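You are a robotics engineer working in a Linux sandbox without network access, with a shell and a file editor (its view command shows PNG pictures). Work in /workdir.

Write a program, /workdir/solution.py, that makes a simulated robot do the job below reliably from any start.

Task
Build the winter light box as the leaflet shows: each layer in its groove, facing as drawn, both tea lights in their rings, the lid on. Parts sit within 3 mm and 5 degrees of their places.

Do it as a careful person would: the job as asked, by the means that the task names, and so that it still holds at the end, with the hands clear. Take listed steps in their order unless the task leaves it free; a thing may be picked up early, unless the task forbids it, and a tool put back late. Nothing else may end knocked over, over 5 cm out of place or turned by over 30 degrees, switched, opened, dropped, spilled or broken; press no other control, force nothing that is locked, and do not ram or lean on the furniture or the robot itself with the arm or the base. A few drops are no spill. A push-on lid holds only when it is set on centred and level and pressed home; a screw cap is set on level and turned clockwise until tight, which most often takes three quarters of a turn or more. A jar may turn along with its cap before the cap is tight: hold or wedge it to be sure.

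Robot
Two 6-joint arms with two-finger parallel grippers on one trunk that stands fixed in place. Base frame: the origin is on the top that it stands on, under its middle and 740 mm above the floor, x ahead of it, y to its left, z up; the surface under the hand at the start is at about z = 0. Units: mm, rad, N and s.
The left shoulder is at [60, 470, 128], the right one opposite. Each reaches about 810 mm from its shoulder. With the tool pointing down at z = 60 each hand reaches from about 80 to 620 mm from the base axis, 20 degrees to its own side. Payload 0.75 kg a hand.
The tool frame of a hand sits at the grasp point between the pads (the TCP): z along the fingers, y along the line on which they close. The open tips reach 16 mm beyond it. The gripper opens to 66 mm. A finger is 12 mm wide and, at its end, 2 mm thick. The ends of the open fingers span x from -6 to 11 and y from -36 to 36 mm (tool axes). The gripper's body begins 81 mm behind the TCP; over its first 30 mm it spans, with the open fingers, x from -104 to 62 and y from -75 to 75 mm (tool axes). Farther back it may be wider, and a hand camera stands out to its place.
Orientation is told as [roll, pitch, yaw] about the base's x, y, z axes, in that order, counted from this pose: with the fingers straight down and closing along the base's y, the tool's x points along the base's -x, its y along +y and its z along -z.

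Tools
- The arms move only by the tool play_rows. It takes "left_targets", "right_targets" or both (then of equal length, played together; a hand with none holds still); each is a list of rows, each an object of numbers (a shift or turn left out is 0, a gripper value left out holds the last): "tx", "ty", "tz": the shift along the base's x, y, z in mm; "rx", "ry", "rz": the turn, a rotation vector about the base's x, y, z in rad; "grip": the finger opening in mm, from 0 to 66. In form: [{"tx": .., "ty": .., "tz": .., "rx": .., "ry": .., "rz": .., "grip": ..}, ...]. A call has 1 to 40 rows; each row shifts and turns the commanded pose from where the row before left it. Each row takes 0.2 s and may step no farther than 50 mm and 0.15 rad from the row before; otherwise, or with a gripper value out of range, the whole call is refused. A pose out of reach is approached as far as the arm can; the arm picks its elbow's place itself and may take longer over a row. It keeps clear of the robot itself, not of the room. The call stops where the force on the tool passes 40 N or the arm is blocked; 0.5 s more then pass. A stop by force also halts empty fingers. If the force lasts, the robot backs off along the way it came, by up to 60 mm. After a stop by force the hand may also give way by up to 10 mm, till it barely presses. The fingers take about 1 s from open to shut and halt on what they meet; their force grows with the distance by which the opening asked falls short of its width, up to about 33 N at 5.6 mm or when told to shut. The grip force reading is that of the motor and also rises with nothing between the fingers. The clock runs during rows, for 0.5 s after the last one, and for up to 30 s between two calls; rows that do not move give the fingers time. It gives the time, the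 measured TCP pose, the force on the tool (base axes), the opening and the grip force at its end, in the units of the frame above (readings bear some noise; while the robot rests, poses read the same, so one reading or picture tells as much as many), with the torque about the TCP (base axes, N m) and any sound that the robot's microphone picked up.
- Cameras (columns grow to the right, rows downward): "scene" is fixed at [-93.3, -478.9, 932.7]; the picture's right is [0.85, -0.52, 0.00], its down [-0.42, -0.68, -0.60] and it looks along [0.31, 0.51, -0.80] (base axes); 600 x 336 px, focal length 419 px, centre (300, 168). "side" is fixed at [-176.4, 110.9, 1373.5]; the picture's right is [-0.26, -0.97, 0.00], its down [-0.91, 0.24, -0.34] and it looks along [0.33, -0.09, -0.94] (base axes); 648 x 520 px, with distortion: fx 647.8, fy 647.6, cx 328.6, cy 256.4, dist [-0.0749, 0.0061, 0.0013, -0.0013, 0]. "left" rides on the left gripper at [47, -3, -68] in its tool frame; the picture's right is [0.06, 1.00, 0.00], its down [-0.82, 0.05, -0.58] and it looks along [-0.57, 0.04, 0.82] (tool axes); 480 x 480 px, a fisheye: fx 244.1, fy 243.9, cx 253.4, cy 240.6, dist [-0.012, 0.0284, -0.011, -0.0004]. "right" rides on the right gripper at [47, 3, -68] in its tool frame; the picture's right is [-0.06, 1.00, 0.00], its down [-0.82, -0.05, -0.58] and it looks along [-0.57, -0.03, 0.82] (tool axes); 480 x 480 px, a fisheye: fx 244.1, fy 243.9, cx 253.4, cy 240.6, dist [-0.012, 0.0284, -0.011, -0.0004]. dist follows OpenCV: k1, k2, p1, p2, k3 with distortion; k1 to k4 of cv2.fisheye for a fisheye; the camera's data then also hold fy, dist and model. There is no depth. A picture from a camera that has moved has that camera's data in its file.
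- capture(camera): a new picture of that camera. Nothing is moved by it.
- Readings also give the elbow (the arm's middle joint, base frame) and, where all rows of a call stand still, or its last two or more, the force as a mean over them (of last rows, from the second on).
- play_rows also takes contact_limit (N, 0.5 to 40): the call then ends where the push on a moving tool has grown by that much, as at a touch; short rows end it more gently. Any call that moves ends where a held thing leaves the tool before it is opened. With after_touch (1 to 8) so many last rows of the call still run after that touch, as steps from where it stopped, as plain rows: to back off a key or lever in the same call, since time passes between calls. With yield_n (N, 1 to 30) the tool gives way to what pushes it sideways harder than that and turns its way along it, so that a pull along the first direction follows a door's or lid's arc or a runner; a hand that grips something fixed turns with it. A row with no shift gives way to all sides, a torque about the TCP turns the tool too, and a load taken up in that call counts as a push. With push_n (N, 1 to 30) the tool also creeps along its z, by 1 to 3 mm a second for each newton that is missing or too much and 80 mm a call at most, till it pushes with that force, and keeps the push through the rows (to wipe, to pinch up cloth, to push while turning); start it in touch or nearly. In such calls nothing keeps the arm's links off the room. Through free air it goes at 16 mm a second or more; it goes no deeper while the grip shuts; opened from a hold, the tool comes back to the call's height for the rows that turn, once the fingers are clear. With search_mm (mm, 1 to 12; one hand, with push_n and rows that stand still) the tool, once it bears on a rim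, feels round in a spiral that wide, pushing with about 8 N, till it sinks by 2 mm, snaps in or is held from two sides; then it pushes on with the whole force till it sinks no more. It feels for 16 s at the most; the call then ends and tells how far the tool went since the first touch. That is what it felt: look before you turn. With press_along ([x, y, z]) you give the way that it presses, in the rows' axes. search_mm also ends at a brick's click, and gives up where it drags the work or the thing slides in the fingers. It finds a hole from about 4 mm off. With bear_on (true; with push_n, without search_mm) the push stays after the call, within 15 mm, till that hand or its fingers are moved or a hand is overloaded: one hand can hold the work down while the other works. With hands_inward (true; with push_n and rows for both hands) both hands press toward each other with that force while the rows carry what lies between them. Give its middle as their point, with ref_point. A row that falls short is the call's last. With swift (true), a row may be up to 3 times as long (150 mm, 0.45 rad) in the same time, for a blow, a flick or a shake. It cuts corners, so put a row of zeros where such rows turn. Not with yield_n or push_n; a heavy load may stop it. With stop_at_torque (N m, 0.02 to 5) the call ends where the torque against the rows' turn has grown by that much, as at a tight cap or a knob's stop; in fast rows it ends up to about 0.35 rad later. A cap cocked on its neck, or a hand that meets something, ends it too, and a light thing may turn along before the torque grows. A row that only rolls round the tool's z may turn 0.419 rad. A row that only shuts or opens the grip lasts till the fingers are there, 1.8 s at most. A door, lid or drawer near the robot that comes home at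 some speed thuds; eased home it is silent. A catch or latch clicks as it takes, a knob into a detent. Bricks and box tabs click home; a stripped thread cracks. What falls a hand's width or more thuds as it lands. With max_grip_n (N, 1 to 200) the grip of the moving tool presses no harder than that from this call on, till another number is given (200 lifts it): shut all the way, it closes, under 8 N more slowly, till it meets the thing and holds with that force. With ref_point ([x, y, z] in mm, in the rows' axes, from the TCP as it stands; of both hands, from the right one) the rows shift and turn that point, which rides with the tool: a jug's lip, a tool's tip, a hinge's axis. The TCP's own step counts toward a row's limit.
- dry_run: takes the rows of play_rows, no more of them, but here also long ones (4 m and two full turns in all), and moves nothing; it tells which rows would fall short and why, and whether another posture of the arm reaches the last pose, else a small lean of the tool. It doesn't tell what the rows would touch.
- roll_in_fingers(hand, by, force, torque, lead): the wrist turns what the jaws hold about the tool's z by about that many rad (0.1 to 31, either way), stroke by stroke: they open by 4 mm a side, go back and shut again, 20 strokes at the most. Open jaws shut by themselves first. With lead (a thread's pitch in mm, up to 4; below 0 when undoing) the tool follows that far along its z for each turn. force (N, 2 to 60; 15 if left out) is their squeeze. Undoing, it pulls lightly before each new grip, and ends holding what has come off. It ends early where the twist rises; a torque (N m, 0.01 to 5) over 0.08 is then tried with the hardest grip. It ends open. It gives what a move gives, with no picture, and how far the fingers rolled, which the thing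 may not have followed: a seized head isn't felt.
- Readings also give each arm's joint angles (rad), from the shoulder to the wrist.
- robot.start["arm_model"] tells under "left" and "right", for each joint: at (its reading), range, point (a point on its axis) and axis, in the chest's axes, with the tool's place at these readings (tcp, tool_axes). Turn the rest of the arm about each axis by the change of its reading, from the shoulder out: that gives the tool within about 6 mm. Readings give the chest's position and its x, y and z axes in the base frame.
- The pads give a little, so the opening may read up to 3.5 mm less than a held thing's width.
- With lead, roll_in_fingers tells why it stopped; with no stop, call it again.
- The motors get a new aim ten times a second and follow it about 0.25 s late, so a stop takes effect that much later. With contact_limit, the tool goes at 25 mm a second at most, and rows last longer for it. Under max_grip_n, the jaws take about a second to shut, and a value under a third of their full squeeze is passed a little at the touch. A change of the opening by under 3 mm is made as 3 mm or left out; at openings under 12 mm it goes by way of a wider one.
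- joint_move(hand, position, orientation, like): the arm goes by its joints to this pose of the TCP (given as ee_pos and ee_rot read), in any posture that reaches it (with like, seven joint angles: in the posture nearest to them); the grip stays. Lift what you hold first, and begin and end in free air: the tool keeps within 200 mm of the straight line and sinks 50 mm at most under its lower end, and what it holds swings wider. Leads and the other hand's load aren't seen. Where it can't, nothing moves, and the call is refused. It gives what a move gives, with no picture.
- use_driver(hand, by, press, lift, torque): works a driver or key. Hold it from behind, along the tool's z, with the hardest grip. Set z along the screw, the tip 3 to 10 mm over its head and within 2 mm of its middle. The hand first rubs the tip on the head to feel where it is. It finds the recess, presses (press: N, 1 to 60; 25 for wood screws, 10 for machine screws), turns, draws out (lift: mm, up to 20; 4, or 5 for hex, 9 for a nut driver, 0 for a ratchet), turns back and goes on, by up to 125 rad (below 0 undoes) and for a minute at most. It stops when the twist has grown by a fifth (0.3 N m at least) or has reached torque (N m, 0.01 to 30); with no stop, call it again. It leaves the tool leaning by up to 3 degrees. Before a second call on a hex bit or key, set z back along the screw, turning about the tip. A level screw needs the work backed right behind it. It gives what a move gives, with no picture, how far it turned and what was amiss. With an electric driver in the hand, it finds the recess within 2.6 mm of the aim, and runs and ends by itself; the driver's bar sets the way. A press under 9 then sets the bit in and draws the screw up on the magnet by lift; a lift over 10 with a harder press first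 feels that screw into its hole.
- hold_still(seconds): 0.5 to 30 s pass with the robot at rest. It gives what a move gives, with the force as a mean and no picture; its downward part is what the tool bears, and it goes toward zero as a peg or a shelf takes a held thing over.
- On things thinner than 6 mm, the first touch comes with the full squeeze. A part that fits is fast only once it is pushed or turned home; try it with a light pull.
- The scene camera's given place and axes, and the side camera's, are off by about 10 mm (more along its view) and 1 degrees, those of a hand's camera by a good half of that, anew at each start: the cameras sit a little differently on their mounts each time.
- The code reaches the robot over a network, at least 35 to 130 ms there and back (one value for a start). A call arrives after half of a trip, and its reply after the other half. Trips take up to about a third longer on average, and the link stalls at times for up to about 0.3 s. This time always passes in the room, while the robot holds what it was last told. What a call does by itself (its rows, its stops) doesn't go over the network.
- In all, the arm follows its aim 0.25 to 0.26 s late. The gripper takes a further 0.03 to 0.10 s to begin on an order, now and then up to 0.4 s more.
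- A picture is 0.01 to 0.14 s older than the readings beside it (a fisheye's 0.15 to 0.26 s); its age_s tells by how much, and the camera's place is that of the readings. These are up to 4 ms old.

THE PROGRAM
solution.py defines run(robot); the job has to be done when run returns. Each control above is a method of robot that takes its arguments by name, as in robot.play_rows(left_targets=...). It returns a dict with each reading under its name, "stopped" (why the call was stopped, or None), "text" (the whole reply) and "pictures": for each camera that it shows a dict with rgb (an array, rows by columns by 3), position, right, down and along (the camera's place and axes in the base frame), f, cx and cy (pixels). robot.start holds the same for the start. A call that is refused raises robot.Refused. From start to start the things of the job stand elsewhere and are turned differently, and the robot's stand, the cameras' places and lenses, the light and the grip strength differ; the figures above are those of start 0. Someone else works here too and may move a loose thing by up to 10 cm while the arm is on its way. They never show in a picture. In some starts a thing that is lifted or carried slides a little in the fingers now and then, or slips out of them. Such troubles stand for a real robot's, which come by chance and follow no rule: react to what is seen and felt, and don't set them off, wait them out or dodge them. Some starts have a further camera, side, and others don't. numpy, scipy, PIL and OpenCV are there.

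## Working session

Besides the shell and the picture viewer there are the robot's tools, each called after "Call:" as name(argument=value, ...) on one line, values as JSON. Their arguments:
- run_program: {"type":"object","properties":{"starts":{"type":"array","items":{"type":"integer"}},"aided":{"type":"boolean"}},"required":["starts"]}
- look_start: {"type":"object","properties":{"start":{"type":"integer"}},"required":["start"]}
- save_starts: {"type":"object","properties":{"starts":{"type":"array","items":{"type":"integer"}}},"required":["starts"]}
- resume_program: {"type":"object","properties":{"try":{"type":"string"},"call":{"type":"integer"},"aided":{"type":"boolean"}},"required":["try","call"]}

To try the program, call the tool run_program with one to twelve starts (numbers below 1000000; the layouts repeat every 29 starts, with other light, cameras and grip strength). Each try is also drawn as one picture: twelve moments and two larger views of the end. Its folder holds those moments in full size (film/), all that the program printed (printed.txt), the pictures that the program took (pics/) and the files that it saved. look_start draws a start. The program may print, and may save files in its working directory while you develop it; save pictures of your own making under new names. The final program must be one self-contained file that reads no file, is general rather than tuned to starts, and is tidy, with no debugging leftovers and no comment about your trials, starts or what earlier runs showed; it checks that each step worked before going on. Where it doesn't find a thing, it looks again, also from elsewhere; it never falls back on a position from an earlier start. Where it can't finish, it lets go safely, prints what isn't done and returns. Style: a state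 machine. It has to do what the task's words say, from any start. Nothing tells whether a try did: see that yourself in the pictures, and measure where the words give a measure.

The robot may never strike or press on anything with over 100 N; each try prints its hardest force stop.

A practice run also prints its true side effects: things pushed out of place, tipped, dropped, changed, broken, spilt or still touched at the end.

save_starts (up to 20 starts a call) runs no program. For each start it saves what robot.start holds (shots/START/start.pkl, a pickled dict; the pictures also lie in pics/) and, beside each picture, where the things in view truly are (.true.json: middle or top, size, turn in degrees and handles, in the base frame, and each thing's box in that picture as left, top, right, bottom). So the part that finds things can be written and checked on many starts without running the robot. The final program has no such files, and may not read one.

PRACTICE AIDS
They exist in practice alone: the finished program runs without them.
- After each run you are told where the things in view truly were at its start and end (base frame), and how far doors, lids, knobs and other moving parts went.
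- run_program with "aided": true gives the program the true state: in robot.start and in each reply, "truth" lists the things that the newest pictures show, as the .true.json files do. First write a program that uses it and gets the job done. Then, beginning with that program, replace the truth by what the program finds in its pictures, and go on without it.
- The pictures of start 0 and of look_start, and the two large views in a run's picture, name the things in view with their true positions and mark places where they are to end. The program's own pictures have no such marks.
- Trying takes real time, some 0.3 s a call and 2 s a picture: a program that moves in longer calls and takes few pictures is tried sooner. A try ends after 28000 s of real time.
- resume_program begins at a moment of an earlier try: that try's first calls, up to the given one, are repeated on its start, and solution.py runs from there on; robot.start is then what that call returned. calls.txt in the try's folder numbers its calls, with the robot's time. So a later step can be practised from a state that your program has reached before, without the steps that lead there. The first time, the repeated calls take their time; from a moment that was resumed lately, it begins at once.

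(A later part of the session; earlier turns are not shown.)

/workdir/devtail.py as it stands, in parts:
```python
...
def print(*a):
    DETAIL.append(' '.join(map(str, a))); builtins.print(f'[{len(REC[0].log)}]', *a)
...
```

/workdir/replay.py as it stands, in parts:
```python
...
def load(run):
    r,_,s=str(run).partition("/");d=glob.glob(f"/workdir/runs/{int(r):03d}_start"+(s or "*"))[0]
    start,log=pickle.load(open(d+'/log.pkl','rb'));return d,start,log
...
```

```bash
cd /workdir && cat src/70_scene.py src/75_plan.py; cat devtail.py; cat replay.py
```

```text
# ---------------------------------------------------------------------------
# What stands where
# ---------------------------------------------------------------------------
CERTAIN, SURE, LIKELY = 0.68, 0.56, 0.4
BARE_BOARD = grid((-95, -40, 125, 178), range(-300, 301, 20), [BOARD_TOP + 0.1])


class Scene:
    """The poses of the kit, the case, the parts and the hands, kept up to date from pictures."""
    CASE_DOUBT = spread((1.5, 1.5, 0.1), (0.12, 0.12, 0.8))
    TURNS = np.radians(np.arange(-30, 31, 6))

    def __init__(self, arms):
        self.arms = arms
        self.kit = Node(None, shape=KIT)
        self.case = Node(np.eye(4), self.CASE_DOUBT, CASE, parent=self.kit)
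        self.leaflet = Node(LEAFLET_POSE, shape=LEAFLET, parent=self.kit)
        self.trunk = Node(np.eye(4), shape=TRUNK)
        self.lights = [Light("left tea light", RINGS[0]), Light("right tea light", RINGS[1])]
        self.layers = [Layer(colour, x) for colour, x in zip(LAYER_ORDER, GROOVES)]
        self.lid = Lid()
        self.parts = self.lights + self.layers + [self.lid]
        self.eyes, self.seen = [], []

    def things(self):
        return [] if self.kit.T is None else [self.kit, self.case] + [p for p in self.parts if p.T is not None]

    def blockers(self, hand):
        """All that may stand in the view of this hand's camera."""
        return self.things() + [n for arm in self.arms if arm.hand is not hand for n in arm.limbs(arm.posture)]

    def sightings(self, eyes, things):
        blockers = [self.blockers(eye.parent) for eye in eyes]
        return [Sighting(eye, thing, others) for eye, others in zip(eyes, blockers) for thing in things]

    def fit(self, node, doubt, eyes, things):
        """Fits one pose, the others held fixed, and returns how well the pictures bear it out."""
        node.cov, prior = doubt, [node.T]
        search(node, self.sightings(eyes, things))
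        refine([node], self.sightings(eyes, things), prior, (2.5, 1.5, 1.0))
        sightings = self.sightings(eyes, things)
        refine([node], sightings, prior, (1.0, 0.7))
        return support(sightings, things)

    def hand_in_kit(self, eye, read):
        """A hand's pose in the kit's frame, from its picture and its pose as it is read."""
        places = grid(np.arange(90, 451, 10), np.arange(-250, 251, 10), self.TURNS, [0])
        eye.parent.T, best, found = read, SURE, None
        for self.kit.T in list(sweep(eye, KIT, places, [], 10)):
            eye.parent.T = read
            share = self.fit(eye.parent, spread(12, 2.5), [eye], [self.kit, self.case])
            if share > best:
                best, found = share, inverse(self.kit.T) @ eye.parent.T
            if best >= CERTAIN:
                break
        self.kit.T = None
        if found is None:
            raise Setback("the kit is not found")
        return found

    def locate_kit(self):
        """Finds the kit afresh in a picture of each hand. The hands' places then tell where it stands."""
        self.eyes = eyes = [arm.eye() for arm in self.arms]
        read = [arm.posture.tool for arm in self.arms]
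        in_kit = [self.hand_in_kit(eye, hand) for eye, hand in zip(eyes, read)]
        (a, b), (c, d) = ([complex(*T[:2, 3]) for T in hands] for hands in (read, in_kit))
        yaw = np.angle((a - b) / (c - d))
        origin = (a + b - np.exp(1j * yaw) * (c + d)) / 2
        self.kit.T = flat_pose(origin.real, origin.imag, yaw)
        for arm, eye, T in zip(self.arms, eyes, in_kit):
            arm.calibration, arm.hand.T = Calibration(), self.kit.T @ T
            arm.calibration.learn(arm.posture, arm.hand.T, spread(1, 0.2))
            keep, uv = in_view(eye, self.kit, BARE_BOARD, self.blockers(arm.hand))
            if keep.sum() > 20:
                arm.balance(np.median(eye.picture.lookup(eye.picture.smooth, uv[keep]), 0), BOARD_RGB)

    def locate_case(self):
        """Finds the case in the last pictures after it has been moved; returns whether it was found."""
        before = self.case.T
        places = grid(np.arange(-130, 131, 6), np.arange(-130, 131, 6), self.TURNS, [0])
        places[:, :3] += (*self.case.world[:2, 3], yaw_of(self.case.world))
        for T in [T for eye in self.eyes for T in sweep(eye, CASE, places, [], 2)]:
            self.case.T = inverse(self.kit.T) @ T
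            if self.fit(self.case, 16 * self.CASE_DOUBT, self.eyes, [self.case]) >= SURE:
                return True
        self.case.T = before
        return False

    def gone(self, things, sightings, points):
        """Whether so many points of these things should show, and too few of them do."""
        return sum(len(s.hit) for s in sightings if s.thing in things) >= points and support(sightings, things) < LIKELY

    def look(self, arms, part=None, doubt=None):
        """Takes a picture with each of these arms and fits their hands, the case and the part.

        Returns the share of the part's edges that were seen where they now are thought to be."""
        self.eyes = eyes = [arm.eye() for arm in arms]
        steady = [t for t in self.things() if t is not part and self.kit in t.chain()]
        self.case.T = flat_pose(*self.case.T[:2, 3], yaw_of(self.case.T))
        priors = {node: node.T for node in [arm.hand for arm in arms] + [self.case]}

        def polish(things, widths):
            self.case.cov, self.seen = self.CASE_DOUBT, self.sightings(eyes, things)
            return refine(list(priors), self.seen, list(priors.values()), widths)

        for eye in eyes:
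            search(eye.parent, self.sightings([eye], steady))
        search(self.case, self.sightings(eyes, [t for t in steady if self.case in t.chain()]), FINE_SEARCH)
        polish(steady, (2.5, 1.5, 1.0))
        if self.gone([self.case], self.seen, 80) and self.locate_case():
            priors[self.case] = self.case.T
        if part:
            priors[part], fits = part.T, []
            for wider in (1, 12):
                part.T = priors[part]
                fits.append((self.fit(part, wider * doubt, eyes, [part]) - 0.1 * len(fits), part.T, part.cov))
                if fits[-1][0] >= SURE:
                    break
            _, part.T, part.cov = max(fits, key=lambda fit: fit[0])
        cov = polish(steady + [part] * bool(part), (1.3, 1.0, 0.7, 0.7))
        for i, (arm, eye) in enumerate(zip(arms, eyes)):
            if self.gone(steady, [s for s in self.seen if s.camera is eye], 80):
                for node, T in priors.items():
                    node.T = T
                raise Setback(f"the {arm.name} camera does not show the kit where it should be")
            arm.calibration.learn(arm.posture, arm.hand.T, cov[6 * i:6 * i + 6, 6 * i:6 * i + 6])
        return support(self.seen, [part])

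    def look_at(self, arms, part):
        """Looks at a loose part; returns whether it is still about where it was."""
        if part.come_to_rest():
            self.look(arms)
        else:
            self.look(arms, part, part.doubt)
        return support(self.seen, [part]) >= LIKELY

    def colour_of(self, part, points, colours):
        """Which of the colours these points of a part have in the last pictures."""
        tints = []
        for eye in self.eyes:
            keep, uv = in_view(eye, part, points, self.blockers(eye.parent))
            tints.extend(eye.picture.lookup(eye.picture.tints, uv[keep]))
        return max(colours, key=lambda c: likeness(np.array(tints), c).mean()) if len(tints) >= 5 else None

    def find(self, part):
        """Looks for a loose part in the last pictures; returns whether it was found."""
        part.T, part.parent = None, self.kit
        taken = [p.world[:3, 3] for p in self.parts if p.T is not None and type(p) is type(part)]
        for T in [T for eye in self.eyes for T in part.places(self, eye)] + [self.case.world @ part.seat]:
            part.T = inverse(self.kit.T) @ T
            if (all(math.dist(T[:3, 3], p) > 20 for p in taken)
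                    and self.fit(part, part.doubt, self.eyes, [part]) >= CERTAIN and part.has_colour(self)
                    and all(math.dist(part.world[:3, 3], p) > 30 for p in taken)):
                part.come_to_rest()
                return True
        part.T = None
        return False

    def find_loose_parts(self):
        """Looks for the parts whose place is not known, or which the last pictures show to be gone."""
        for part in self.parts:
            if part.T is None or part.parent is self.kit and self.gone([part], self.seen, 60):
                self.find(part)

    def pair_lights(self):
        """Gives the left ring to the loose light that stands farther left."""
        left, right = self.lights
        if all(light.T is not None and light.parent is self.kit for light in self.lights) and left.T[1, 3] < right.T[1, 3]:
            left.T, right.T = right.T, left.T

    def seated(self, part):
        """Whether the part is in its seat; from then on it goes with the case."""
        if part.T is not None and part.parent is self.kit and part.sits_at(self.case.world @ part.seat):
            part.T, part.parent = part.seat, self.case
        return part.parent is self.case
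# ---------------------------------------------------------------------------
# Choosing grasps, routes and places to watch from
# ---------------------------------------------------------------------------
DETOURS = [(0, 0), (0, 50), (0, 110), (0, 180), (70, 110), (140, 150)]


class Obstacles:
    """All that one arm has to keep clear of; `tools` are the poses that the other hand will take."""

    def __init__(self, scene, arm, ignore=None, tools=None):
        other = arm.partner
        joints = [other.posture.q] if tools is None else [other.joints_for(tool) for tool in tools]
        nodes = [scene.trunk] + [n for q in joints if q is not None for n in other.bulk(Posture(other.side, q))]
        nodes += [t for t in scene.things() if t is not ignore and t is not arm.held]
        nodes += [scene.leaflet] if scene.things() else []
        into = np.array([inverse(n.world) for n in nodes for _ in n.shape.boxes])
        boxes = np.vstack([n.shape.boxes for n in nodes])
        self.axes = into[:, :3, :3].reshape(-1, 3).T
        self.shift = (into[:, :3, 3] - boxes.mean(1)).ravel()
        self.half = (boxes[:, 1] - boxes[:, 0]) / 2
        self.arm = arm

    def distances(self, points):
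        gaps = np.abs(points @ self.axes + self.shift).reshape(len(points), -1, 3) - self.half
        return np.linalg.norm(np.maximum(gaps, 0), axis=2).min(1)

    def clearance(self, posture, tool, body):
        """The room that is left around the forearm and the body (points that ride on the tool)."""
        hand = apply(tool, body)
        forearm = np.linspace(posture.joints[2], posture.joints[4], 9)
        distances = self.distances(np.vstack([forearm, hand]))
        above_table = np.minimum(hand[:len(HAND.points), 2].min() - BOARD_TOP, hand[:, 2].min() + 12)
        return min(distances[:9].min() - 40, distances[9:].min(), above_table)

    def cost(self, tools, body, room=1.0):
        """How awkward these poses of the tool are; infinite if one is out of reach or too tight."""
        total = 0.0
        for tool in tools:
            q = self.arm.joints_for(tool, 0.06)
            if q is None or q[4] < 0.3:
                return math.inf
            posture = Posture(self.arm.side, q)
            clearance = self.clearance(posture, tool, body)
            if clearance < room or math.dist(posture.joints[4][:2], posture.joints[0][:2]) < 125:
                return math.inf
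            from_own_base = np.linalg.norm(apply(tool, body) - posture.joints[0] + 58 * Z, axis=1).min()
            total += (40 / min(clearance, 22) + 0.4 * max(0.0, 135 - from_own_base) + 10 * max(0.0, 0.95 - q[2])
                      + 10 * max(0.0, q[2] - 2.7) + 0.7 * abs(q[3]) + 0.4 * abs(q[5]))
        return total / len(tools)


def hand_points(opening, held=None):
    """Points on the hand, on its fingers, and between them or on what they hold, in the tool's axes."""
    between = grid((-2, 7.8), np.linspace(-opening / 2, opening / 2, 2 + int(opening / 2.5)), [17.7])
    return np.vstack([HAND.points, *finger_hulls(opening), apply(held.T, held.shape.points[::4]) if held else between])


class Plan:
    """Which arm takes a part, how it holds it, and by which way it brings it to a seat in `frame`."""

    def __init__(self, cost, arm=None, grasp=None, opening=None, frame=None, seat=None, way=None):
        self.cost, self.arm, self.grasp, self.opening = cost, arm, grasp, opening
        self.frame, self.seat, self.way = frame, seat, way
        self.setbacks = 0

    def target(self, T):
        return self.frame.world @ self.seat @ T


class Planner:
    """Chooses how the arms go about the work without touching anything else."""

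    def __init__(self, scene):
        self.scene = scene

    def transfer(self, part, start, frame, seat, tight, failed):
        """The best plan to bring the part from `start` to a seat in the frame; a tight one asks for less room."""
        opening, room = (part.release_width + 1, 1.0) if tight else (part.open_width, part.room)
        open_body, shut_body = hand_points(opening), hand_points(part.release_width - 4)
        best = Plan(math.inf)
        for arm in self.scene.arms:
            obstacles, known, picks = Obstacles(self.scene, arm, part, tools=[]), {}, []
            way = part.way_in(arm.side) if frame is self.scene.case else part.way_down()
            for grasp, cost in part.grasps(arm.side):
                cost += sum(3 for plan in failed if plan.arm is arm and effort(plan.grasp, grasp) < 30)
                picks.append((cost + obstacles.cost([start @ grasp, raised(start @ grasp, part.lift)], open_body, room / 2), grasp))
            for pick_cost, grasp in sorted(picks, key=lambda pick: pick[0]):
                for yaw in part.turns if pick_cost < best.cost else ():
                    turned = seat @ flat_pose(0, 0, math.radians(yaw))
                    tools = [frame.world @ turned @ T @ grasp for T in (way.stages[-1].T, way.near, way.over)]
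                    key = np.rint(tools[0] * 50).astype(int).tobytes()
                    if key not in known:
                        known[key] = obstacles.cost(tools, shut_body, room)
                    if pick_cost + known[key] < best.cost:
                        best = Plan(pick_cost + known[key], arm, grasp, opening, frame, turned, way)
        return best

    def plan(self, part, failed):
        """A plan to bring the part to its seat or, failing that, to a free spot from where it can go on."""
        scene = self.scene
        obstacles = Obstacles(scene, scene.arms[0], part, tools=[])
        spots = [spot for spot in part.stopovers
                 if obstacles.distances(apply(scene.kit.T @ spot, part.shape.points)).min() > 8]
        for tight in (False, True):
            plan = self.transfer(part, part.world, scene.case, part.seat, tight, failed)
            for spot in spots:
                if not plan.arm and self.transfer(part, scene.kit.T @ spot, scene.case, part.seat, False, []).arm:
                    plan = self.transfer(part, part.world, scene.kit, spot, tight, failed)
            if plan.arm:
                return plan
        raise Setback(f"there is no way to take the {part.name} to its place")

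    def travel(self, arm, tool):
        """Brings the tool to a pose by the clearest of a few routes: direct, higher or farther ahead."""
        start, goal = arm.posture.q, arm.joints_for(tool)
        if goal is None:
            raise Setback(f"the {arm.name} arm cannot reach there")
        if np.abs(goal - start).max() < 0.015:
            return
        obstacles, body = Obstacles(self.scene, arm), hand_points(arm.opening, arm.held)

        def above(q, ahead, height):
            higher = joints_for(arm.side, pose((ahead, 0, height)) @ Posture(arm.side, q).tool, 0.08)
            return q - np.array([0, height / 450, 0, 0, 0, 0]) if higher is None else higher

        def leg_cost(a, b, touch_cost=1e5):
            count = math.ceil(np.abs((b - a) * (500, 500, 400, 250, 250, 120)).max() / 18)
            postures = [Posture(arm.side, q) for q in np.linspace(a, b, count + 1)[1:]]
            clearances = np.array([obstacles.clearance(p, arm.tool_at(p), body) for p in postures])
            return count + (np.maximum(30 - clearances, 0) ** 2).sum() / 10 + touch_cost * (clearances < 1).sum()

        ups = [(q, leg_cost(start, q, 1e3)) for q in (above(start, *detour) for detour in DETOURS)]
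        downs = [(q, leg_cost(q, goal)) for q in (above(goal, *detour) for detour in DETOURS)]
        least, route = 1e5, None
        for (up, up_cost), (down, down_cost) in sorted([(u, d) for u in ups for d in downs], key=lambda r: r[0][1] + r[1][1]):
            if up_cost + down_cost < least and (cost := up_cost + down_cost + leg_cost(up, down)) < least:
                least, route = cost, (up, down, goal)
        if route is None:
            raise Setback(f"no clear route for the {arm.name} arm")
        for q in route:
            if np.abs(q - start).max() > 0.005:
                arm.swing(q)
                start = q

    def park(self, arm):
        rest = pose((290, 430 * arm.side, 270), tool_axes(0, 0))
        if effort(arm.hand.T, rest) > 40:
            self.travel(arm, rest)

    def watch_pose(self, worker, tools):
        """The pose from which the other hand's camera adds most to what the worker's own camera tells."""
        scene, part, watcher = self.scene, worker.held, worker.partner
        obstacles, body = Obstacles(scene, watcher, tools=tools), hand_points(WIDE_OPEN)
        focus = apply(part.world, part.marks).mean(0) - 15 * Z
        thing = Node(part.world, shape=part.shape)

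        def information(arm, tool):
            eye = Node(tool @ arm.mount, picture=arm.lens)
            others = [n for n in scene.blockers(arm.hand) if n is not part] + [thing]
            total = block_diag(np.linalg.inv(spread(3, 0.5)), np.zeros((6, 6)))
            for seen in (thing, scene.case):
                _, normal, J = Sighting(eye, seen, others).linearise([eye, thing])
                rows = np.einsum("ni,nij->nj", normal, J)
                total += rows.T @ rows / 4
            return total[6:, 6:] - total[6:, :6] @ np.linalg.solve(total[:6, :6], total[:6, 6:])

        known = information(worker, worker.hand.T) / 4 + np.linalg.inv(spread(4, 3))
        slopes = point_slopes(thing, apply(thing.T, part.marks))
        least, best = math.inf, None
        for yaw, tilt, distance in grid(range(-180, 180, 20), (25, 40, 55), (170, 215, 265)):
            axes = tool_axes(yaw, tilt)
            tool = pose(focus - axes @ (watcher.mount[:3, 3] + distance * unit(np.array([-0.12, 0, 1]))), axes)
            awkward = obstacles.cost([tool], body, room=28)
            if awkward < 8:
                cov = np.linalg.inv(known + information(watcher, tool))
                doubt = np.einsum("nij,jk,nik->", slopes, cov, slopes) * (1 + 0.15 * awkward)
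                if doubt < least:
                    least, best = doubt, tool
        return best


# ======== development only ========
import pickle, time as _time, traceback, builtins
np.set_printoptions(precision=2, suppress=True, linewidth=220)
DETAIL = []
def note(*a): DETAIL.append(' '.join(map(str, a))); ECHO[0] and builtins.print(*a)
def print(*a):
    DETAIL.append(' '.join(map(str, a))); builtins.print(f'[{len(REC[0].log)}]', *a)
ECHO, REC, HOOK = [False], [None], [None]
def deg(d): return np.r_[d[:3], np.degrees(d[3:])]
class Recorder:
    def __init__(s, robot):
        s.r = robot; s.start = robot.start; s.Refused = robot.Refused; s.log = []; s.t = 0
    def __getattr__(s, name):
        def call(**kw):
            o = getattr(s.r, name)(**kw)
            keep = dict(o)
            if o.get('pictures'):
                keep['pictures'] = {c: {**p, 'rgb': cv2.imencode('.png', np.asarray(p['rgb'], np.uint8))[1]} for c, p in o['pictures'].items()}
            s.log.append((name, kw, keep)); s.t = o.get('time_s', s.t)
            for line in o['text'].split('\n'):
                if line and not line.startswith(('time_s', 'left_', 'right_', 'chest', 'left joints', 'right joints', 'taken', 'truth')): print('>>', line[:200])
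            return o
        return call
def _wrap_look(f):
    def look(self, arms, part=None, doubt=None):
        t0 = _time.process_time(); before = [a.hand.T for a in arms]; pT = part.T if part else None
        try: return f(self, arms, part, doubt)
        finally:
            n = len(REC[0].log)
            out = f'   look#{n}'
            for arm, e, b in zip(arms, self.eyes, before):
                S = [s for s in self.seen if s.camera is e]
                g = lambda th: '%.2f/%d' % (support(S, th), sum(len(s.hit) for s in S if s.thing in th))
                d = deg(offset(b, arm.hand.T))
                out += f' | {arm.name[0]} {np.linalg.norm(d[:3]):.1f},{np.linalg.norm(d[3:]):.1f} k{g([self.kit])} c{g([self.case])} p{g([part])}'
            c = self.case.T
            out += f' | c {c[0,3]:.1f} {c[1,3]:.1f} {math.degrees(yaw_of(c)):.1f}'
            if part and pT is not None and part.T is not None: out += ' dp ' + ' '.join('%.1f' % v for v in deg(offset(pT, part.T)))
            note(out)
            if HOOK[0]: HOOK[0](self, n, part)
    return look
Scene.look = _wrap_look(Scene.look)
def _wrap_find(f):
    def find(self, part):
        r = f(self, part); note('   find', part.name, r and part.world[:3, 3].round(1)); return r
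    return find
Scene.find = _wrap_find(Scene.find)
def _wrap_seated(f):
    def seated(self, part):
        T = part.world if part.T is not None and part.parent is self.kit else None
        r = f(self, part)
        if T is not None:
            d = deg(offset(self.case.world @ part.seat, T))
            if np.linalg.norm(d[:3]) < 30: note('   SITS', part.name, r, d.round(1))
        return r
    return seated
Scene.seated = _wrap_seated(Scene.seated)
def _wrap_state(name, f):
    def g(self):
        if name != 'choose': note(f'== {name} {self.part.name if self.part else ""} call {len(REC[0].log)} t={REC[0].t} open {[a.opening for a in self.arms]}')
        r = f(self)
        if name == 'approach' and self.plan:
            T = self.plan.target(self.plan.grasp)
            note('   plan', self.plan.arm.name, 'cost %.1f' % self.plan.cost, 'seat', self.plan.seat[:3, 3], 'tool z', T[:3, 2], 'x', T[:3, 0])
        return r
    return g
for _s in State:
    if hasattr(Builder, _s.name.lower()): setattr(Builder, _s.name.lower(), _wrap_state(_s.name.lower(), getattr(Builder, _s.name.lower())))
def _wrap_step(f):
    def step_to(self, stage):
        r = f(self, stage)
        note('      stage z %.1f' % stage.T[2, 3], 'miss', ' '.join(str(v.round(1)) for v in self.miss(stage.T)), 'OK' if r else '')
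        return r
    return step_to
Builder.step_to = _wrap_step(Builder.step_to)
_run = run
def run(robot):
    rec = REC[0] = Recorder(robot); ECHO[0] = type(robot).__name__ == 'Replay'
    try: _run(rec)
    except Exception: print(traceback.format_exc())
    print('cpu %.0f t %.0f' % (_time.process_time(), rec.t))
    if not ECHO[0]:
        pickle.dump((robot.start, rec.log), open('log.pkl', 'wb')); open('detail.txt', 'w').write('\n'.join(DETAIL) + '\n')
"""replay.py RUN [own] [show=12,14] : replays the logged replies through the current (or the run's own) solution"""
import sys,glob,pickle,cv2,numpy as np
from mont import mont
def load(run):
    r,_,s=str(run).partition("/");d=glob.glob(f"/workdir/runs/{int(r):03d}_start"+(s or "*"))[0]
    start,log=pickle.load(open(d+'/log.pkl','rb'));return d,start,log
def decode(o):
    o=dict(o)
    if o.get('pictures'): o['pictures']={c:{**p,'rgb':cv2.imdecode(p['rgb'],-1)} for c,p in o['pictures'].items()}
    return o
class End(BaseException): pass
class Replay:
    replay=True
    class Refused(Exception): pass
    def __init__(s,start,log,stop=None): s.start=start;s.log=log;s.i=0;s.stop=stop or len(log)
    def __getattr__(s,name):
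        def call(**kw):
            if s.i>=s.stop: raise End()
            n,k,o=s.log[s.i]
            if n!=name or set(k)-{'max_grip_n'}!=set(kw)-{'max_grip_n'} or k.get('camera')!=kw.get('camera'): print('DIVERGED at',s.i,n,list(k),name,list(kw));raise End()
            s.i+=1;return decode(o)
        return call
def draw(cam,sights,sc=2,crop=None,gain=1.25):
    im=cv2.resize(np.clip(cam.picture.rgb[:,:,::-1]*gain,0,255).astype(np.uint8),None,fx=sc,fy=sc,interpolation=cv2.INTER_CUBIC)
    for s in sights:
        if s.camera is not cam or not len(s.points): continue
        uv,n,_=s.linearise([])
        for (u,v),k in zip((uv+.5)*sc-.5,s.hit): cv2.circle(im,(int(round(u*4)),int(round(v*4))),4,(0,255,0) if k else (255,0,255),-1,cv2.LINE_AA,2)
    if crop: im=im[crop[1]*sc:crop[3]*sc,crop[0]*sc:crop[2]*sc]
    return np.ascontiguousarray(im)
if __name__=='__main__':
    d,start,log=load(sys.argv[1]);opt=dict(a.split('=') for a in sys.argv[2:] if '=' in a)
    G={'__name__':'sol'};f=d+'/solution.py' if 'own' in sys.argv else '/workdir/solution.py'
    exec(compile(open(f).read(),f,'exec'),G)
    show=[int(v) for v in opt.get('show','').split(',') if v];ims=[]
    def hook(sc,n,part):
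        if n in show:
            for e in sc.eyes:
                im=draw(e,sc.seen,2,(0,0,480,400));cv2.putText(im,str(n),(10,30),0,1,(0,255,255),2);ims.append(im)
    G['HOOK'][0]=hook
    try: G['run'](Replay(start,log,max(show) if show else int(opt.get('stop',0))))
    except End: pass
    if ims: mont(ims,2 if len(ims)<=4 else 3,sc=1 if len(ims)<=4 else .66)
```

```bash
cd /workdir && grep -n ">>" runs/021_start1049/detail.txt | head -8; echo; n=$(grep -n ">>" runs/021_start1049/detail.txt | head -1 | cut -d: -f1); sed -n "$((n-25)),$((n+25))p" runs/021_start1049/detail.txt; ls runs/021_start1049
```

```text
14:>> the left upper arm leant on something, up to 31 N
15:>> hardest press of base, trunk or arm so far: 31 N
16:>> stops so far: 1
17:>> stopped in row 10 (left hand): the arm was blocked (upper arm on something outside); the commanded pose is now the measured one
20:>> the left upper arm leant on something, up to 10 N
21:>> hardest press of base, trunk or arm so far: 31 N
22:>> stops so far: 1
24:>> the left upper arm leant on something, up to 10 N

calls.txt
detail.txt
film
film.png
log.pkl
pics
printed.txt
solution.pysed: invalid option -- '1'
Usage: sed [OPTION]... {script-only-if-no-other-script} [input-file]...

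  -n, --quiet, --silent
                 suppress automatic printing of pattern space
      --debug
                 annotate program execution
  -e script, --expression=script
                 add the script to the commands to be executed
  -f script-file, --file=script-file
                 add the contents of script-file to the commands to be executed
  --follow-symlinks
                 follow symlinks when processing in place
  -i[SUFFIX], --in-place[=SUFFIX]
                 edit files in place (makes backup if SUFFIX supplied)
  -l N, --line-length=N
                 specify the desired line-wrap length for the 'l' command
  --posix
                 disable all GNU extensions.
  -E, -r, --regexp-extended
                 use extended regular expressions in the script
                 (for portability use POSIX -E).
  -s, --separate
                 consider files as separate rather than as a single,
                 continuous long stream.
      --sandbox
                 operate in sandbox mode (disable e/r/w commands).
  -u, --unbuffered
                 load minimal amounts of data from the input files and flush
                 the output buffers more often
  -z, --null-data
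                 separate lines by NUL characters
      --help     display this help and exit
      --version  output version information and exit

If no -e, --expression, -f, or --file option is given, then the first
non-option argument is taken as the sed script to interpret.  All
remaining arguments are names of input files; if no input files are
specified, then the standard input is read.

GNU sed home page: <https://www.gnu.org/software/sed/>.
General help using GNU software: <https://www.gnu.org/gethelp/>.
```

```bash
cd /workdir && n=$(grep -n "not where it was" runs/021_start45/detail.txt | head -1 | cut -d: -f1); sed -n "$((n-12)),$((n+50))p" runs/021_start45/detail.txt; echo ------; n=$(grep -n "not where it was" runs/021_start1045/detail.txt | head -1 | cut -d: -f1); sed -n "$((n-12)),$((n+50))p" runs/021_start1045/detail.txt
```

```text
      stage z 63.0 miss [-0.4  0.9 -1.4] [-0.1  0.9 -1.5] [-0.2  0.8 -1.4] OK
   look#328 | l 0.4,0.1 k0.97/61 c0.93/188 p0.00/0 | r 0.1,0.0 k0.96/122 c0.88/219 p0.00/0 | c -1.0 0.6 1.3
      stage z 31.0 miss [0.4 1.2 0.8] [-0.1  1.2  0.7] [0.3 1.1 0.7] OK
   look#331 | l 0.4,0.1 k1.00/42 c0.84/165 p0.00/0 | r 0.2,0.0 k0.97/121 c0.81/239 p0.00/0 | c -1.0 -0.6 1.6
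      stage z 4.5 miss [0.1 0.8 0.9] [-0.4  0.8  0.5] [0.2 0.6 0.7] OK
== release brown layer call 331 t=502.9 open [1.7, 65.8]
== check brown layer call 334 t=508.7 open [7.5, 65.8]
   look#336 | l 0.4,0.1 k1.00/61 c0.95/209 p0.93/85 | r 0.1,0.0 k0.95/121 c0.88/249 p1.00/42 | c -0.6 -0.5 1.4 dp 0.2 0.6 -2.6 -0.0 0.3 -0.2
   SITS brown layer True [-0.1  0.4 -2.6 -0.1  0.2 -0. ]
== approach white layer call 336 t=508.7 open [7.5, 65.8]
   look#342 | l 0.4,0.1 k0.96/257 c0.80/146 p0.00/0 | c -1.1 -1.1 1.2
   find white layer False
Setback in APPROACH: the white layer is not where it was
== recover white layer call 342 t=525.4 open [31.6, 65.8]
== seek white layer call 343 t=527.6 open [31.6, 65.8]
   look#347 | l 0.5,0.1 k0.95/343 c0.86/300 p0.00/0 | c -0.6 -1.4 1.2
   find white layer [231.3 226.2  52. ]
== approach white layer call 347 t=532.8 open [65.5, 65.8]
   look#351 | l 0.4,0.1 k0.96/257 c0.81/161 p0.00/0 | c -1.1 -0.9 1.2
   find white layer False
Setback in APPROACH: the white layer is not where it was
== recover white layer call 351 t=538.6 open [31.6, 65.8]
== seek white layer call 352 t=540.9 open [31.6, 65.8]
   look#356 | l 0.5,0.1 k0.91/344 c0.86/293 p0.00/0 | c -0.8 -1.3 1.2
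   find white layer [231.3 226.   52. ]
== approach white layer call 356 t=546.2 open [65.5, 65.8]
   look#360 | l 0.6,0.1 k0.97/257 c0.78/131 p0.00/0 | c -1.1 -1.3 1.3
   look#362 | l 0.2,0.1 k0.96/240 c0.83/112 p0.00/0 | c -1.0 -1.4 1.2
   find white layer False
Setback in APPROACH: the white layer is not where it was
== recover white layer call 362 t=554.4 open [31.6, 65.8]
== seek white layer call 363 t=556.6 open [31.6, 65.8]
   look#366 | l 0.3,0.1 k0.95/339 c0.86/306 p0.00/0 | c -0.6 -1.3 1.3
   find white layer [231.3 226.1  52. ]
== approach white layer call 366 t=561.0 open [65.5, 65.8]
   look#370 | l 0.5,0.1 k0.96/258 c0.80/142 p0.00/0 | c -1.1 -1.3 1.2
   find white layer False
Setback in APPROACH: the white layer is not where it was
== recover white layer call 370 t=567.0 open [31.6, 65.8]
== seek white layer call 371 t=569.2 open [31.6, 65.8]
   look#374 | l 0.4,0.1 k0.93/342 c0.86/297 p0.00/0 | c -0.7 -1.4 1.3
   find white layer [231.3 226.1  52. ]
== approach white layer call 374 t=573.2 open [65.5, 65.8]
   look#378 | l 0.8,0.1 k0.95/265 c0.80/171 p0.00/0 | c -1.1 -0.8 1.2
   find white layer False
Setback in APPROACH: the white layer is not where it was
== recover white layer call 378 t=579.1 open [31.6, 65.8]
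== seek white layer call 379 t=581.4 open [31.6, 65.8]
   look#383 | l 0.2,0.1 k0.96/341 c0.84/304 p0.00/0 | c -0.6 -1.4 1.3
   find white layer [231.3 226.2  52. ]
== approach white layer call 383 t=586.5 open [65.5, 65.8]
   look#387 | l 0.1,0.1 k0.98/256 c0.79/132 p0.00/0 | c -1.0 -1.5 1.2
   find white layer False
Setback in APPROACH: the white layer is not where it was
== recover white layer call 387 t=592.6 open [31.6, 65.8]
== seek white layer call 388 t=595.0 open [31.6, 65.8]
   look#392 | l 0.5,0.1 k0.94/339 c0.85/293 p0.00/0 | c -0.6 -1.6 1.3
   find white layer [231.3 226.2  52. ]
== approach white layer call 392 t=600.6 open [65.5, 65.8]
   look#396 | l 0.4,0.1 k0.96/256 c0.76/146 p0.00/0 | c -1.0 -1.4 1.3
   find white layer False
Setback in APPROACH: the white layer is not where it was
== recover white layer call 396 t=606.5 open [31.6, 65.8]
------
      stage z 63.0 miss [ 0.5 -0.1 -1. ] [ 0.4 -0.1 -0.8] [ 0.6  0.  -0.9] OK
   look#217 | l 0.5,0.1 k0.98/45 c0.83/241 p0.00/0 | r 0.3,0.1 k0.96/136 c0.83/226 p0.00/0 | c 1.9 -2.2 -0.0
      stage z 31.0 miss [ 0.2 -0.1  0.1] [ 0.1 -0.1  0.2] [-0.  -0.   0.2] OK
   look#220 | l 1.0,0.1 k0.96/28 c0.77/194 p0.00/0 | r 0.5,0.1 k0.95/136 c0.76/261 p0.00/0 | c 1.8 -3.0 0.0
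      stage z 4.5 miss [-0.9  0.1  0.6] [-1.2  0.1  0.7] [-0.7  0.1  0.6] OK
== release teal layer call 220 t=342.9 open [2.0, 65.8]
== check teal layer call 223 t=348.9 open [8.0, 65.8]
   look#225 | l 0.7,0.2 k0.96/47 c0.87/263 p0.79/126 | r 0.2,0.0 k0.95/134 c0.83/266 p0.95/44 | c 1.7 -3.0 -0.0 dp -0.0 0.6 0.4 0.1 0.1 0.0
   SITS teal layer True [0.  0.6 0.4 0.1 0.  0.1]
== approach green layer call 225 t=348.9 open [8.0, 65.8]
   look#231 | r 1.1,0.1 k0.95/172 c0.77/159 p0.00/0 | c 1.9 -3.1 0.2
   find green layer False
Setback in APPROACH: the green layer is not where it was
== recover green layer call 231 t=365.3 open [8.0, 31.8]
== seek green layer call 232 t=367.7 open [8.0, 31.8]
   look#235 | l 0.4,0.2 k0.91/296 c0.81/313 p0.00/0 | c 1.9 -3.7 -0.2
   find green layer [ 278.6 -165.2   52. ]
== approach green layer call 235 t=375.6 open [66.0, 31.8]
   look#239 | r 0.6,0.1 k0.95/195 c0.76/172 p0.00/0 | c 1.8 -3.2 0.2
   find green layer False
Setback in APPROACH: the green layer is not where it was
== recover green layer call 239 t=385.5 open [66.0, 31.8]
== seek green layer call 240 t=387.8 open [66.0, 31.8]
   look#242 | l 0.7,0.1 k0.92/291 c0.82/310 p0.00/0 | c 1.9 -3.6 -0.1
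   find green layer [ 278.6 -165.    52. ]
== approach green layer call 242 t=393.4 open [66.0, 31.8]
   look#246 | r 0.7,0.2 k0.94/165 c0.78/160 p0.00/0 | c 1.6 -3.0 0.5
   find green layer False
Setback in APPROACH: the green layer is not where it was
== recover green layer call 246 t=403.3 open [66.0, 31.8]
== seek green layer call 247 t=405.6 open [66.0, 31.8]
   look#249 | l 0.5,0.1 k0.90/302 c0.84/304 p0.00/0 | c 1.9 -3.7 -0.2
   find green layer [ 278.6 -165.    52. ]
== approach green layer call 249 t=411.4 open [66.0, 31.8]
   look#253 | r 0.4,0.1 k0.96/178 c0.79/159 p0.00/0 | c 2.0 -3.3 0.5
   find green layer False
Setback in APPROACH: the green layer is not where it was
== recover green layer call 253 t=420.6 open [66.0, 31.8]
== seek green layer call 254 t=423.1 open [66.0, 31.8]
   look#256 | l 0.6,0.1 k0.89/295 c0.83/301 p0.00/0 | c 1.9 -3.7 -0.2
   find green layer [ 278.6 -164.5   52. ]
== approach green layer call 256 t=428.8 open [66.0, 31.8]
   look#260 | r 1.0,0.1 k0.95/195 c0.79/168 p0.00/0 | c 1.8 -3.1 0.4
   find green layer False
Setback in APPROACH: the green layer is not where it was
== recover green layer call 260 t=438.6 open [66.0, 31.8]
== seek green layer call 261 t=440.9 open [66.0, 31.8]
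   look#263 | l 0.3,0.1 k0.90/294 c0.84/307 p0.00/0 | c 1.9 -3.6 -0.2
   find green layer [ 278.6 -164.9   52. ]
== approach green layer call 263 t=446.6 open [66.0, 31.8]
   look#267 | r 0.5,0.2 k0.96/170 c0.81/159 p0.00/0 | c 1.6 -3.0 0.4
   find green layer False
Setback in APPROACH: the green layer is not where it was
== recover green layer call 267 t=456.4 open [66.0, 31.8]
== seek green layer call 268 t=458.8 open [66.0, 31.8]
   look#270 | l 0.3,0.1 k0.93/294 c0.79/312 p0.00/0 | c 1.9 -3.6 -0.2
   find green layer [ 278.6 -165.1   52. ]
== approach green layer call 270 t=464.5 open [66.0, 31.8]
   look#274 | r 0.4,0.1 k0.96/180 c0.75/159 p0.00/0 | c 2.1 -3.2 0.4
   find green layer False
Setback in APPROACH: the green layer is not where it was
== recover green layer call 274 t=474.0 open [66.0, 31.8]
== seek green layer call 275 t=476.2 open [66.0, 31.8]
```

```bash
cd /workdir && head -50 runs/021_start1049/detail.txt | cut -c1-220; head -30 runs/021_start1049/calls.txt | cut -c1-200; ls runs/021_start1049/film | head -20
```

```text
== survey  call 0 t=0 open [65.9, 65.9]
   look#14 | l 0.2,0.0 k0.80/266 c0.94/268 p0.00/0 | r 0.5,0.0 k0.70/349 c0.89/345 p0.00/0 | c 0.3 -0.1 -0.0
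   find left tea light [173.9  76.5   6.4]
   find right tea light [172.5 244.3   6.2]
   find blue layer [378.6 129.5  52. ]
   find purple layer [ 434.6 -269.1   52. ]
   find teal layer [328.6 129.9  52. ]
   find green layer [ 334.6 -270.9   52. ]
   find brown layer [428.6 130.   52. ]
   find white layer [278.6 127.7  52. ]
   find red layer [ 384.6 -270.    52. ]
   find lid [ 194.9 -282.     5.9]
== approach left tea light call 14 t=18.5 open [65.9, 65.9]
>> the left upper arm leant on something, up to 31 N
>> hardest press of base, trunk or arm so far: 31 N
>> stops so far: 1
>> stopped in row 10 (left hand): the arm was blocked (upper arm on something outside); the commanded pose is now the measured one
Setback in APPROACH: the left arm stopped: stopped in row 10 (left hand): the arm was blocked (upper arm on something outside); the commanded pose is now the measured one
== recover left tea light call 17 t=38.3 open [54.0, 65.9]
>> the left upper arm leant on something, up to 10 N
>> hardest press of base, trunk or arm so far: 31 N
>> stops so far: 1
== approach left tea light call 18 t=40.5 open [54.0, 65.9]
>> the left upper arm leant on something, up to 10 N
>> hardest press of base, trunk or arm so far: 31 N
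>> stops so far: 1
>> the left upper arm leant on something, up to 6 N
>> hardest press of base, trunk or arm so far: 31 N
>> stops so far: 1
   look#21 | l 2.8,0.2 k0.94/63 c0.88/147 p0.96/114 | c 0.2 -0.6 0.4 dp 0.1 -1.1 -1.2 1.7 0.3 -0.0
>> hardest press of base, trunk or arm so far: 31 N
>> stops so far: 1
   look#23 | l 0.3,0.2 k0.92/50 c0.92/123 p0.88/120 | c 0.5 -1.6 0.5 dp 0.3 -0.7 0.3 0.1 -0.1 -0.0
>> hardest press of base, trunk or arm so far: 31 N
>> stops so far: 1
>> hardest press of base, trunk or arm so far: 31 N
>> stops so far: 1
>> hardest press of base, trunk or arm so far: 31 N
>> stops so far: 1
>> hardest press of base, trunk or arm so far: 31 N
>> stops so far: 1
   plan left cost 6.8 seat [135.   0.   6.] tool z [ 0.19 -0.32 -0.93] x [-0.48  0.8  -0.37]
== grasp left tea light call 27 t=57.2 open [54.0, 65.9]
>> hardest press of base, trunk or arm so far: 31 N
>> stops so far: 1
>> hardest press of base, trunk or arm so far: 31 N
>> stops so far: 1
   look#30 | l 0.5,0.1 k0.84/44 c0.93/144 p0.88/91 | c 0.5 -1.2 0.5 dp 0.1 -0.0 0.1 -0.0 0.3 -0.3
== carry left tea light call 30 t=61.9 open [36.4, 65.9]
>> hardest press of base, trunk or arm so far: 31 N
1 4.9 s play_rows
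2 6.7 s play_rows
3 6.9 s capture
4 9.2 s play_rows
5 9.3 s capture
6 14.6 s play_rows
7 16.4 s play_rows
8 16.6 s capture
9 18.5 s play_rows
10 18.6 s capture
11 19.1 s capture
12 19.2 s capture
13 20.2 s capture
14 20.4 s capture
15 33.6 s play_rows
16 35.1 s play_rows
17 38.3 s play_rows
18 40.5 s play_rows
19 46.0 s play_rows
20 48.3 s play_rows
21 48.4 s capture
22 50.5 s play_rows
23 50.7 s capture
24 53.0 s play_rows
25 54.5 s play_rows
26 55.9 s play_rows
27 57.2 s play_rows
28 59.8 s play_rows
29 61.9 s play_rows
30 62.0 s capture
00_0s.png
01_46s.png
02_70s.png
03_112s.png
04_143s.png
05_205s.png
06_259s.png
07_364s.png
08_457s.png
09_630s.png
10_740s.png
11_844s.png
```

View /workdir/runs/021_start1049/film.png

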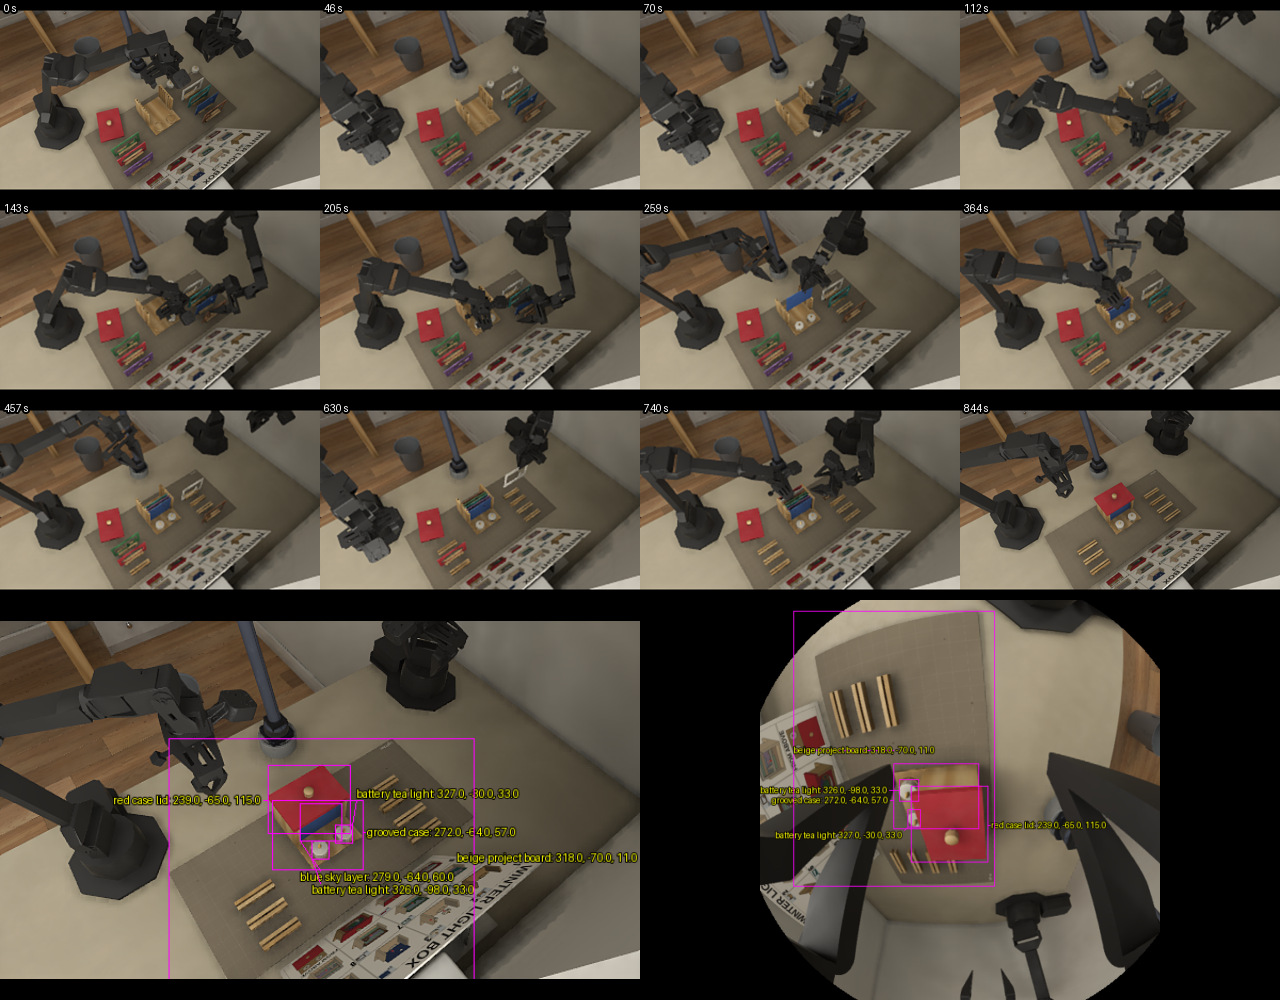

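```bash
cd /workdir && cat > t26.py <<'E'
import sys,numpy as np
from replay import load
np.set_printoptions(precision=2,suppress=True,linewidth=200)
d,start,log=load('21/1049')
for i in range(13,22):
    n,k,o=log[i]
    print(i+1,n,len(k.get('left_targets',[])),len(k.get('right_targets',[])),o['left_ee_pos'],o['left_ee_rot'],o['left_joint angles'],o['left_elbow'],o['left_contact_force'])
print(log[16][2]['text'][:2500])
E
python t26.py; cat mont.py; python mont.py 2 1.5 runs/021_start1049/film/01_46s.png runs/021_start1049/film/00_0s.png
```

```text
import cv2,numpy as np,sys
def mont(ims,n,out='view/m.png',sc=1):
    ims=[cv2.resize(i,None,fx=sc,fy=sc,interpolation=cv2.INTER_CUBIC) if sc!=1 else i for i in ims]
    H=max(i.shape[0] for i in ims);W=max(i.shape[1] for i in ims)
    ims=[cv2.copyMakeBorder(i,0,H-i.shape[0],0,W-i.shape[1],0) for i in ims]
    while len(ims)%n: ims.append(np.zeros_like(ims[0]))
    cv2.imwrite(out,np.vstack([np.hstack(ims[i:i+n]) for i in range(0,len(ims),n)]))
if __name__=='__main__':
    n=int(sys.argv[1]);sc=float(sys.argv[2]);ims=[]
    for f in sys.argv[3:]:
        i=cv2.imread(f);cv2.putText(i,f.split('/')[-1][:-4],(2,12),0,0.4,(0,255,255),1);ims.append(i)
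    mont(ims,n,sc=sc)Traceback (most recent call last):
  File "/workdir/t26.py", line 7, in <module>
    print(i+1,n,len(k.get('left_targets',[])),len(k.get('right_targets',[])),o['left_ee_pos'],o['left_ee_rot'],o['left_joint angles'],o['left_elbow'],o['left_contact_force'])
                                                                             ~^^^^^^^^^^^^^^^
KeyError: 'left_ee_pos'
```

```bash
cd /workdir && sed -i 's/for i in range(13,22):/for i in range(14,22):/; s/    print(i+1,n,len/    if "left_ee_pos" in o: print(i+1,n,len/' t26.py && python t26.py
```

```text
15 play_rows 0 20 [200.1, 249.5, 287.3] [0.002, 0.0, -1.569] [1.007, -0.305, 0.0, 1.693, -0.003, 1.756, -0.564] [42.0, 498.1, 432.2] [-0.6, 0.5, 0.3]
16 play_rows 3 0 [200.9, 250.0, 287.2] [0.007, 0.005, -1.569] [1.007, -0.305, 0.0, 1.693, -0.009, 1.756, -0.564] [42.0, 498.1, 432.2] [0.5, 0.6, -0.7]
17 play_rows 10 0 [172.0, 245.0, 191.7] [0.026, -0.36, -1.131] [1.129, -0.59, 0.0, 2.267, -0.028, 1.105, 0.01] [10.1, 576.1, 410.9] [-0.6, 0.5, -4.9]
18 play_rows 7 0 [172.9, 244.0, 237.8] [0.026, -0.359, -1.128] [1.129, -0.59, 0.0, 2.112, -0.028, 1.26, 0.009] [10.1, 576.1, 410.9] [1.0, 1.2, -5.7]
19 play_rows 5 0 [172.3, 243.8, 190.2] [0.024, -0.412, -1.353] [1.026, -0.611, 0.0, 2.299, 0.12, 1.059, -0.36] [-3.9, 576.1, 408.1] [2.4, -7.7, 3.9]
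20 play_rows 8 0 [171.7, 247.7, 79.2] [0.03, -0.426, -1.351] [1.019, -0.478, 0.0, 2.615, 0.188, 0.6, -0.459] [15.0, 543.0, 421.9] [-0.7, -0.9, 4.6]
22 play_rows 6 0 [170.7, 248.7, 42.3] [0.019, -0.379, -1.349] [1.028, -0.347, 0.0, 2.658, 0.218, 0.473, -0.494] [36.0, 509.1, 430.2] [-1.1, -0.6, 2.1]
time_s: 38.3
left_ee_pos: [172.0, 245.0, 191.7]
left_ee_rot: [0.026, -0.36, -1.131]
left_contact_force: [-0.6, 0.5, -4.9]
left_ft_torque: [-0.12, 0.01, 0.03]
left_opening: 54.0
left_grasp_force: 0.0
left_joint angles: [1.129, -0.59, 0.0, 2.267, -0.028, 1.105, 0.01]
left_elbow: [10.1, 576.1, 410.9]
right_ee_pos: [282.7, -433.7, 266.7]
right_ee_rot: [-0.044, 0.007, -0.028]
right_contact_force: [-3.2, -0.2, -2.8]
right_ft_torque: [0.06, -0.09, 0.01]
right_opening: 65.9
right_grasp_force: 0.1
right_joint angles: [0.197, -0.422, 0.0, 1.859, -0.042, 1.723, 0.218]
right_elbow: [-7.0, -482.9, 426.1]
left joints allow a turn about the tool's z of: [2.967, -2.967]
the left upper arm leant on something, up to 31 N
chest position: [-0.1, -0.1, 127.9]
chest axes: [[1.0, 0.0, 0.0], [0.0, 1.0, 0.0], [0.0, 0.0, 1.0]]
hardest press of base, trunk or arm so far: 31 N
stops so far: 1
stopped in row 10 (left hand): the arm was blocked (upper arm on something outside); the commanded pose is now the measured one
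```

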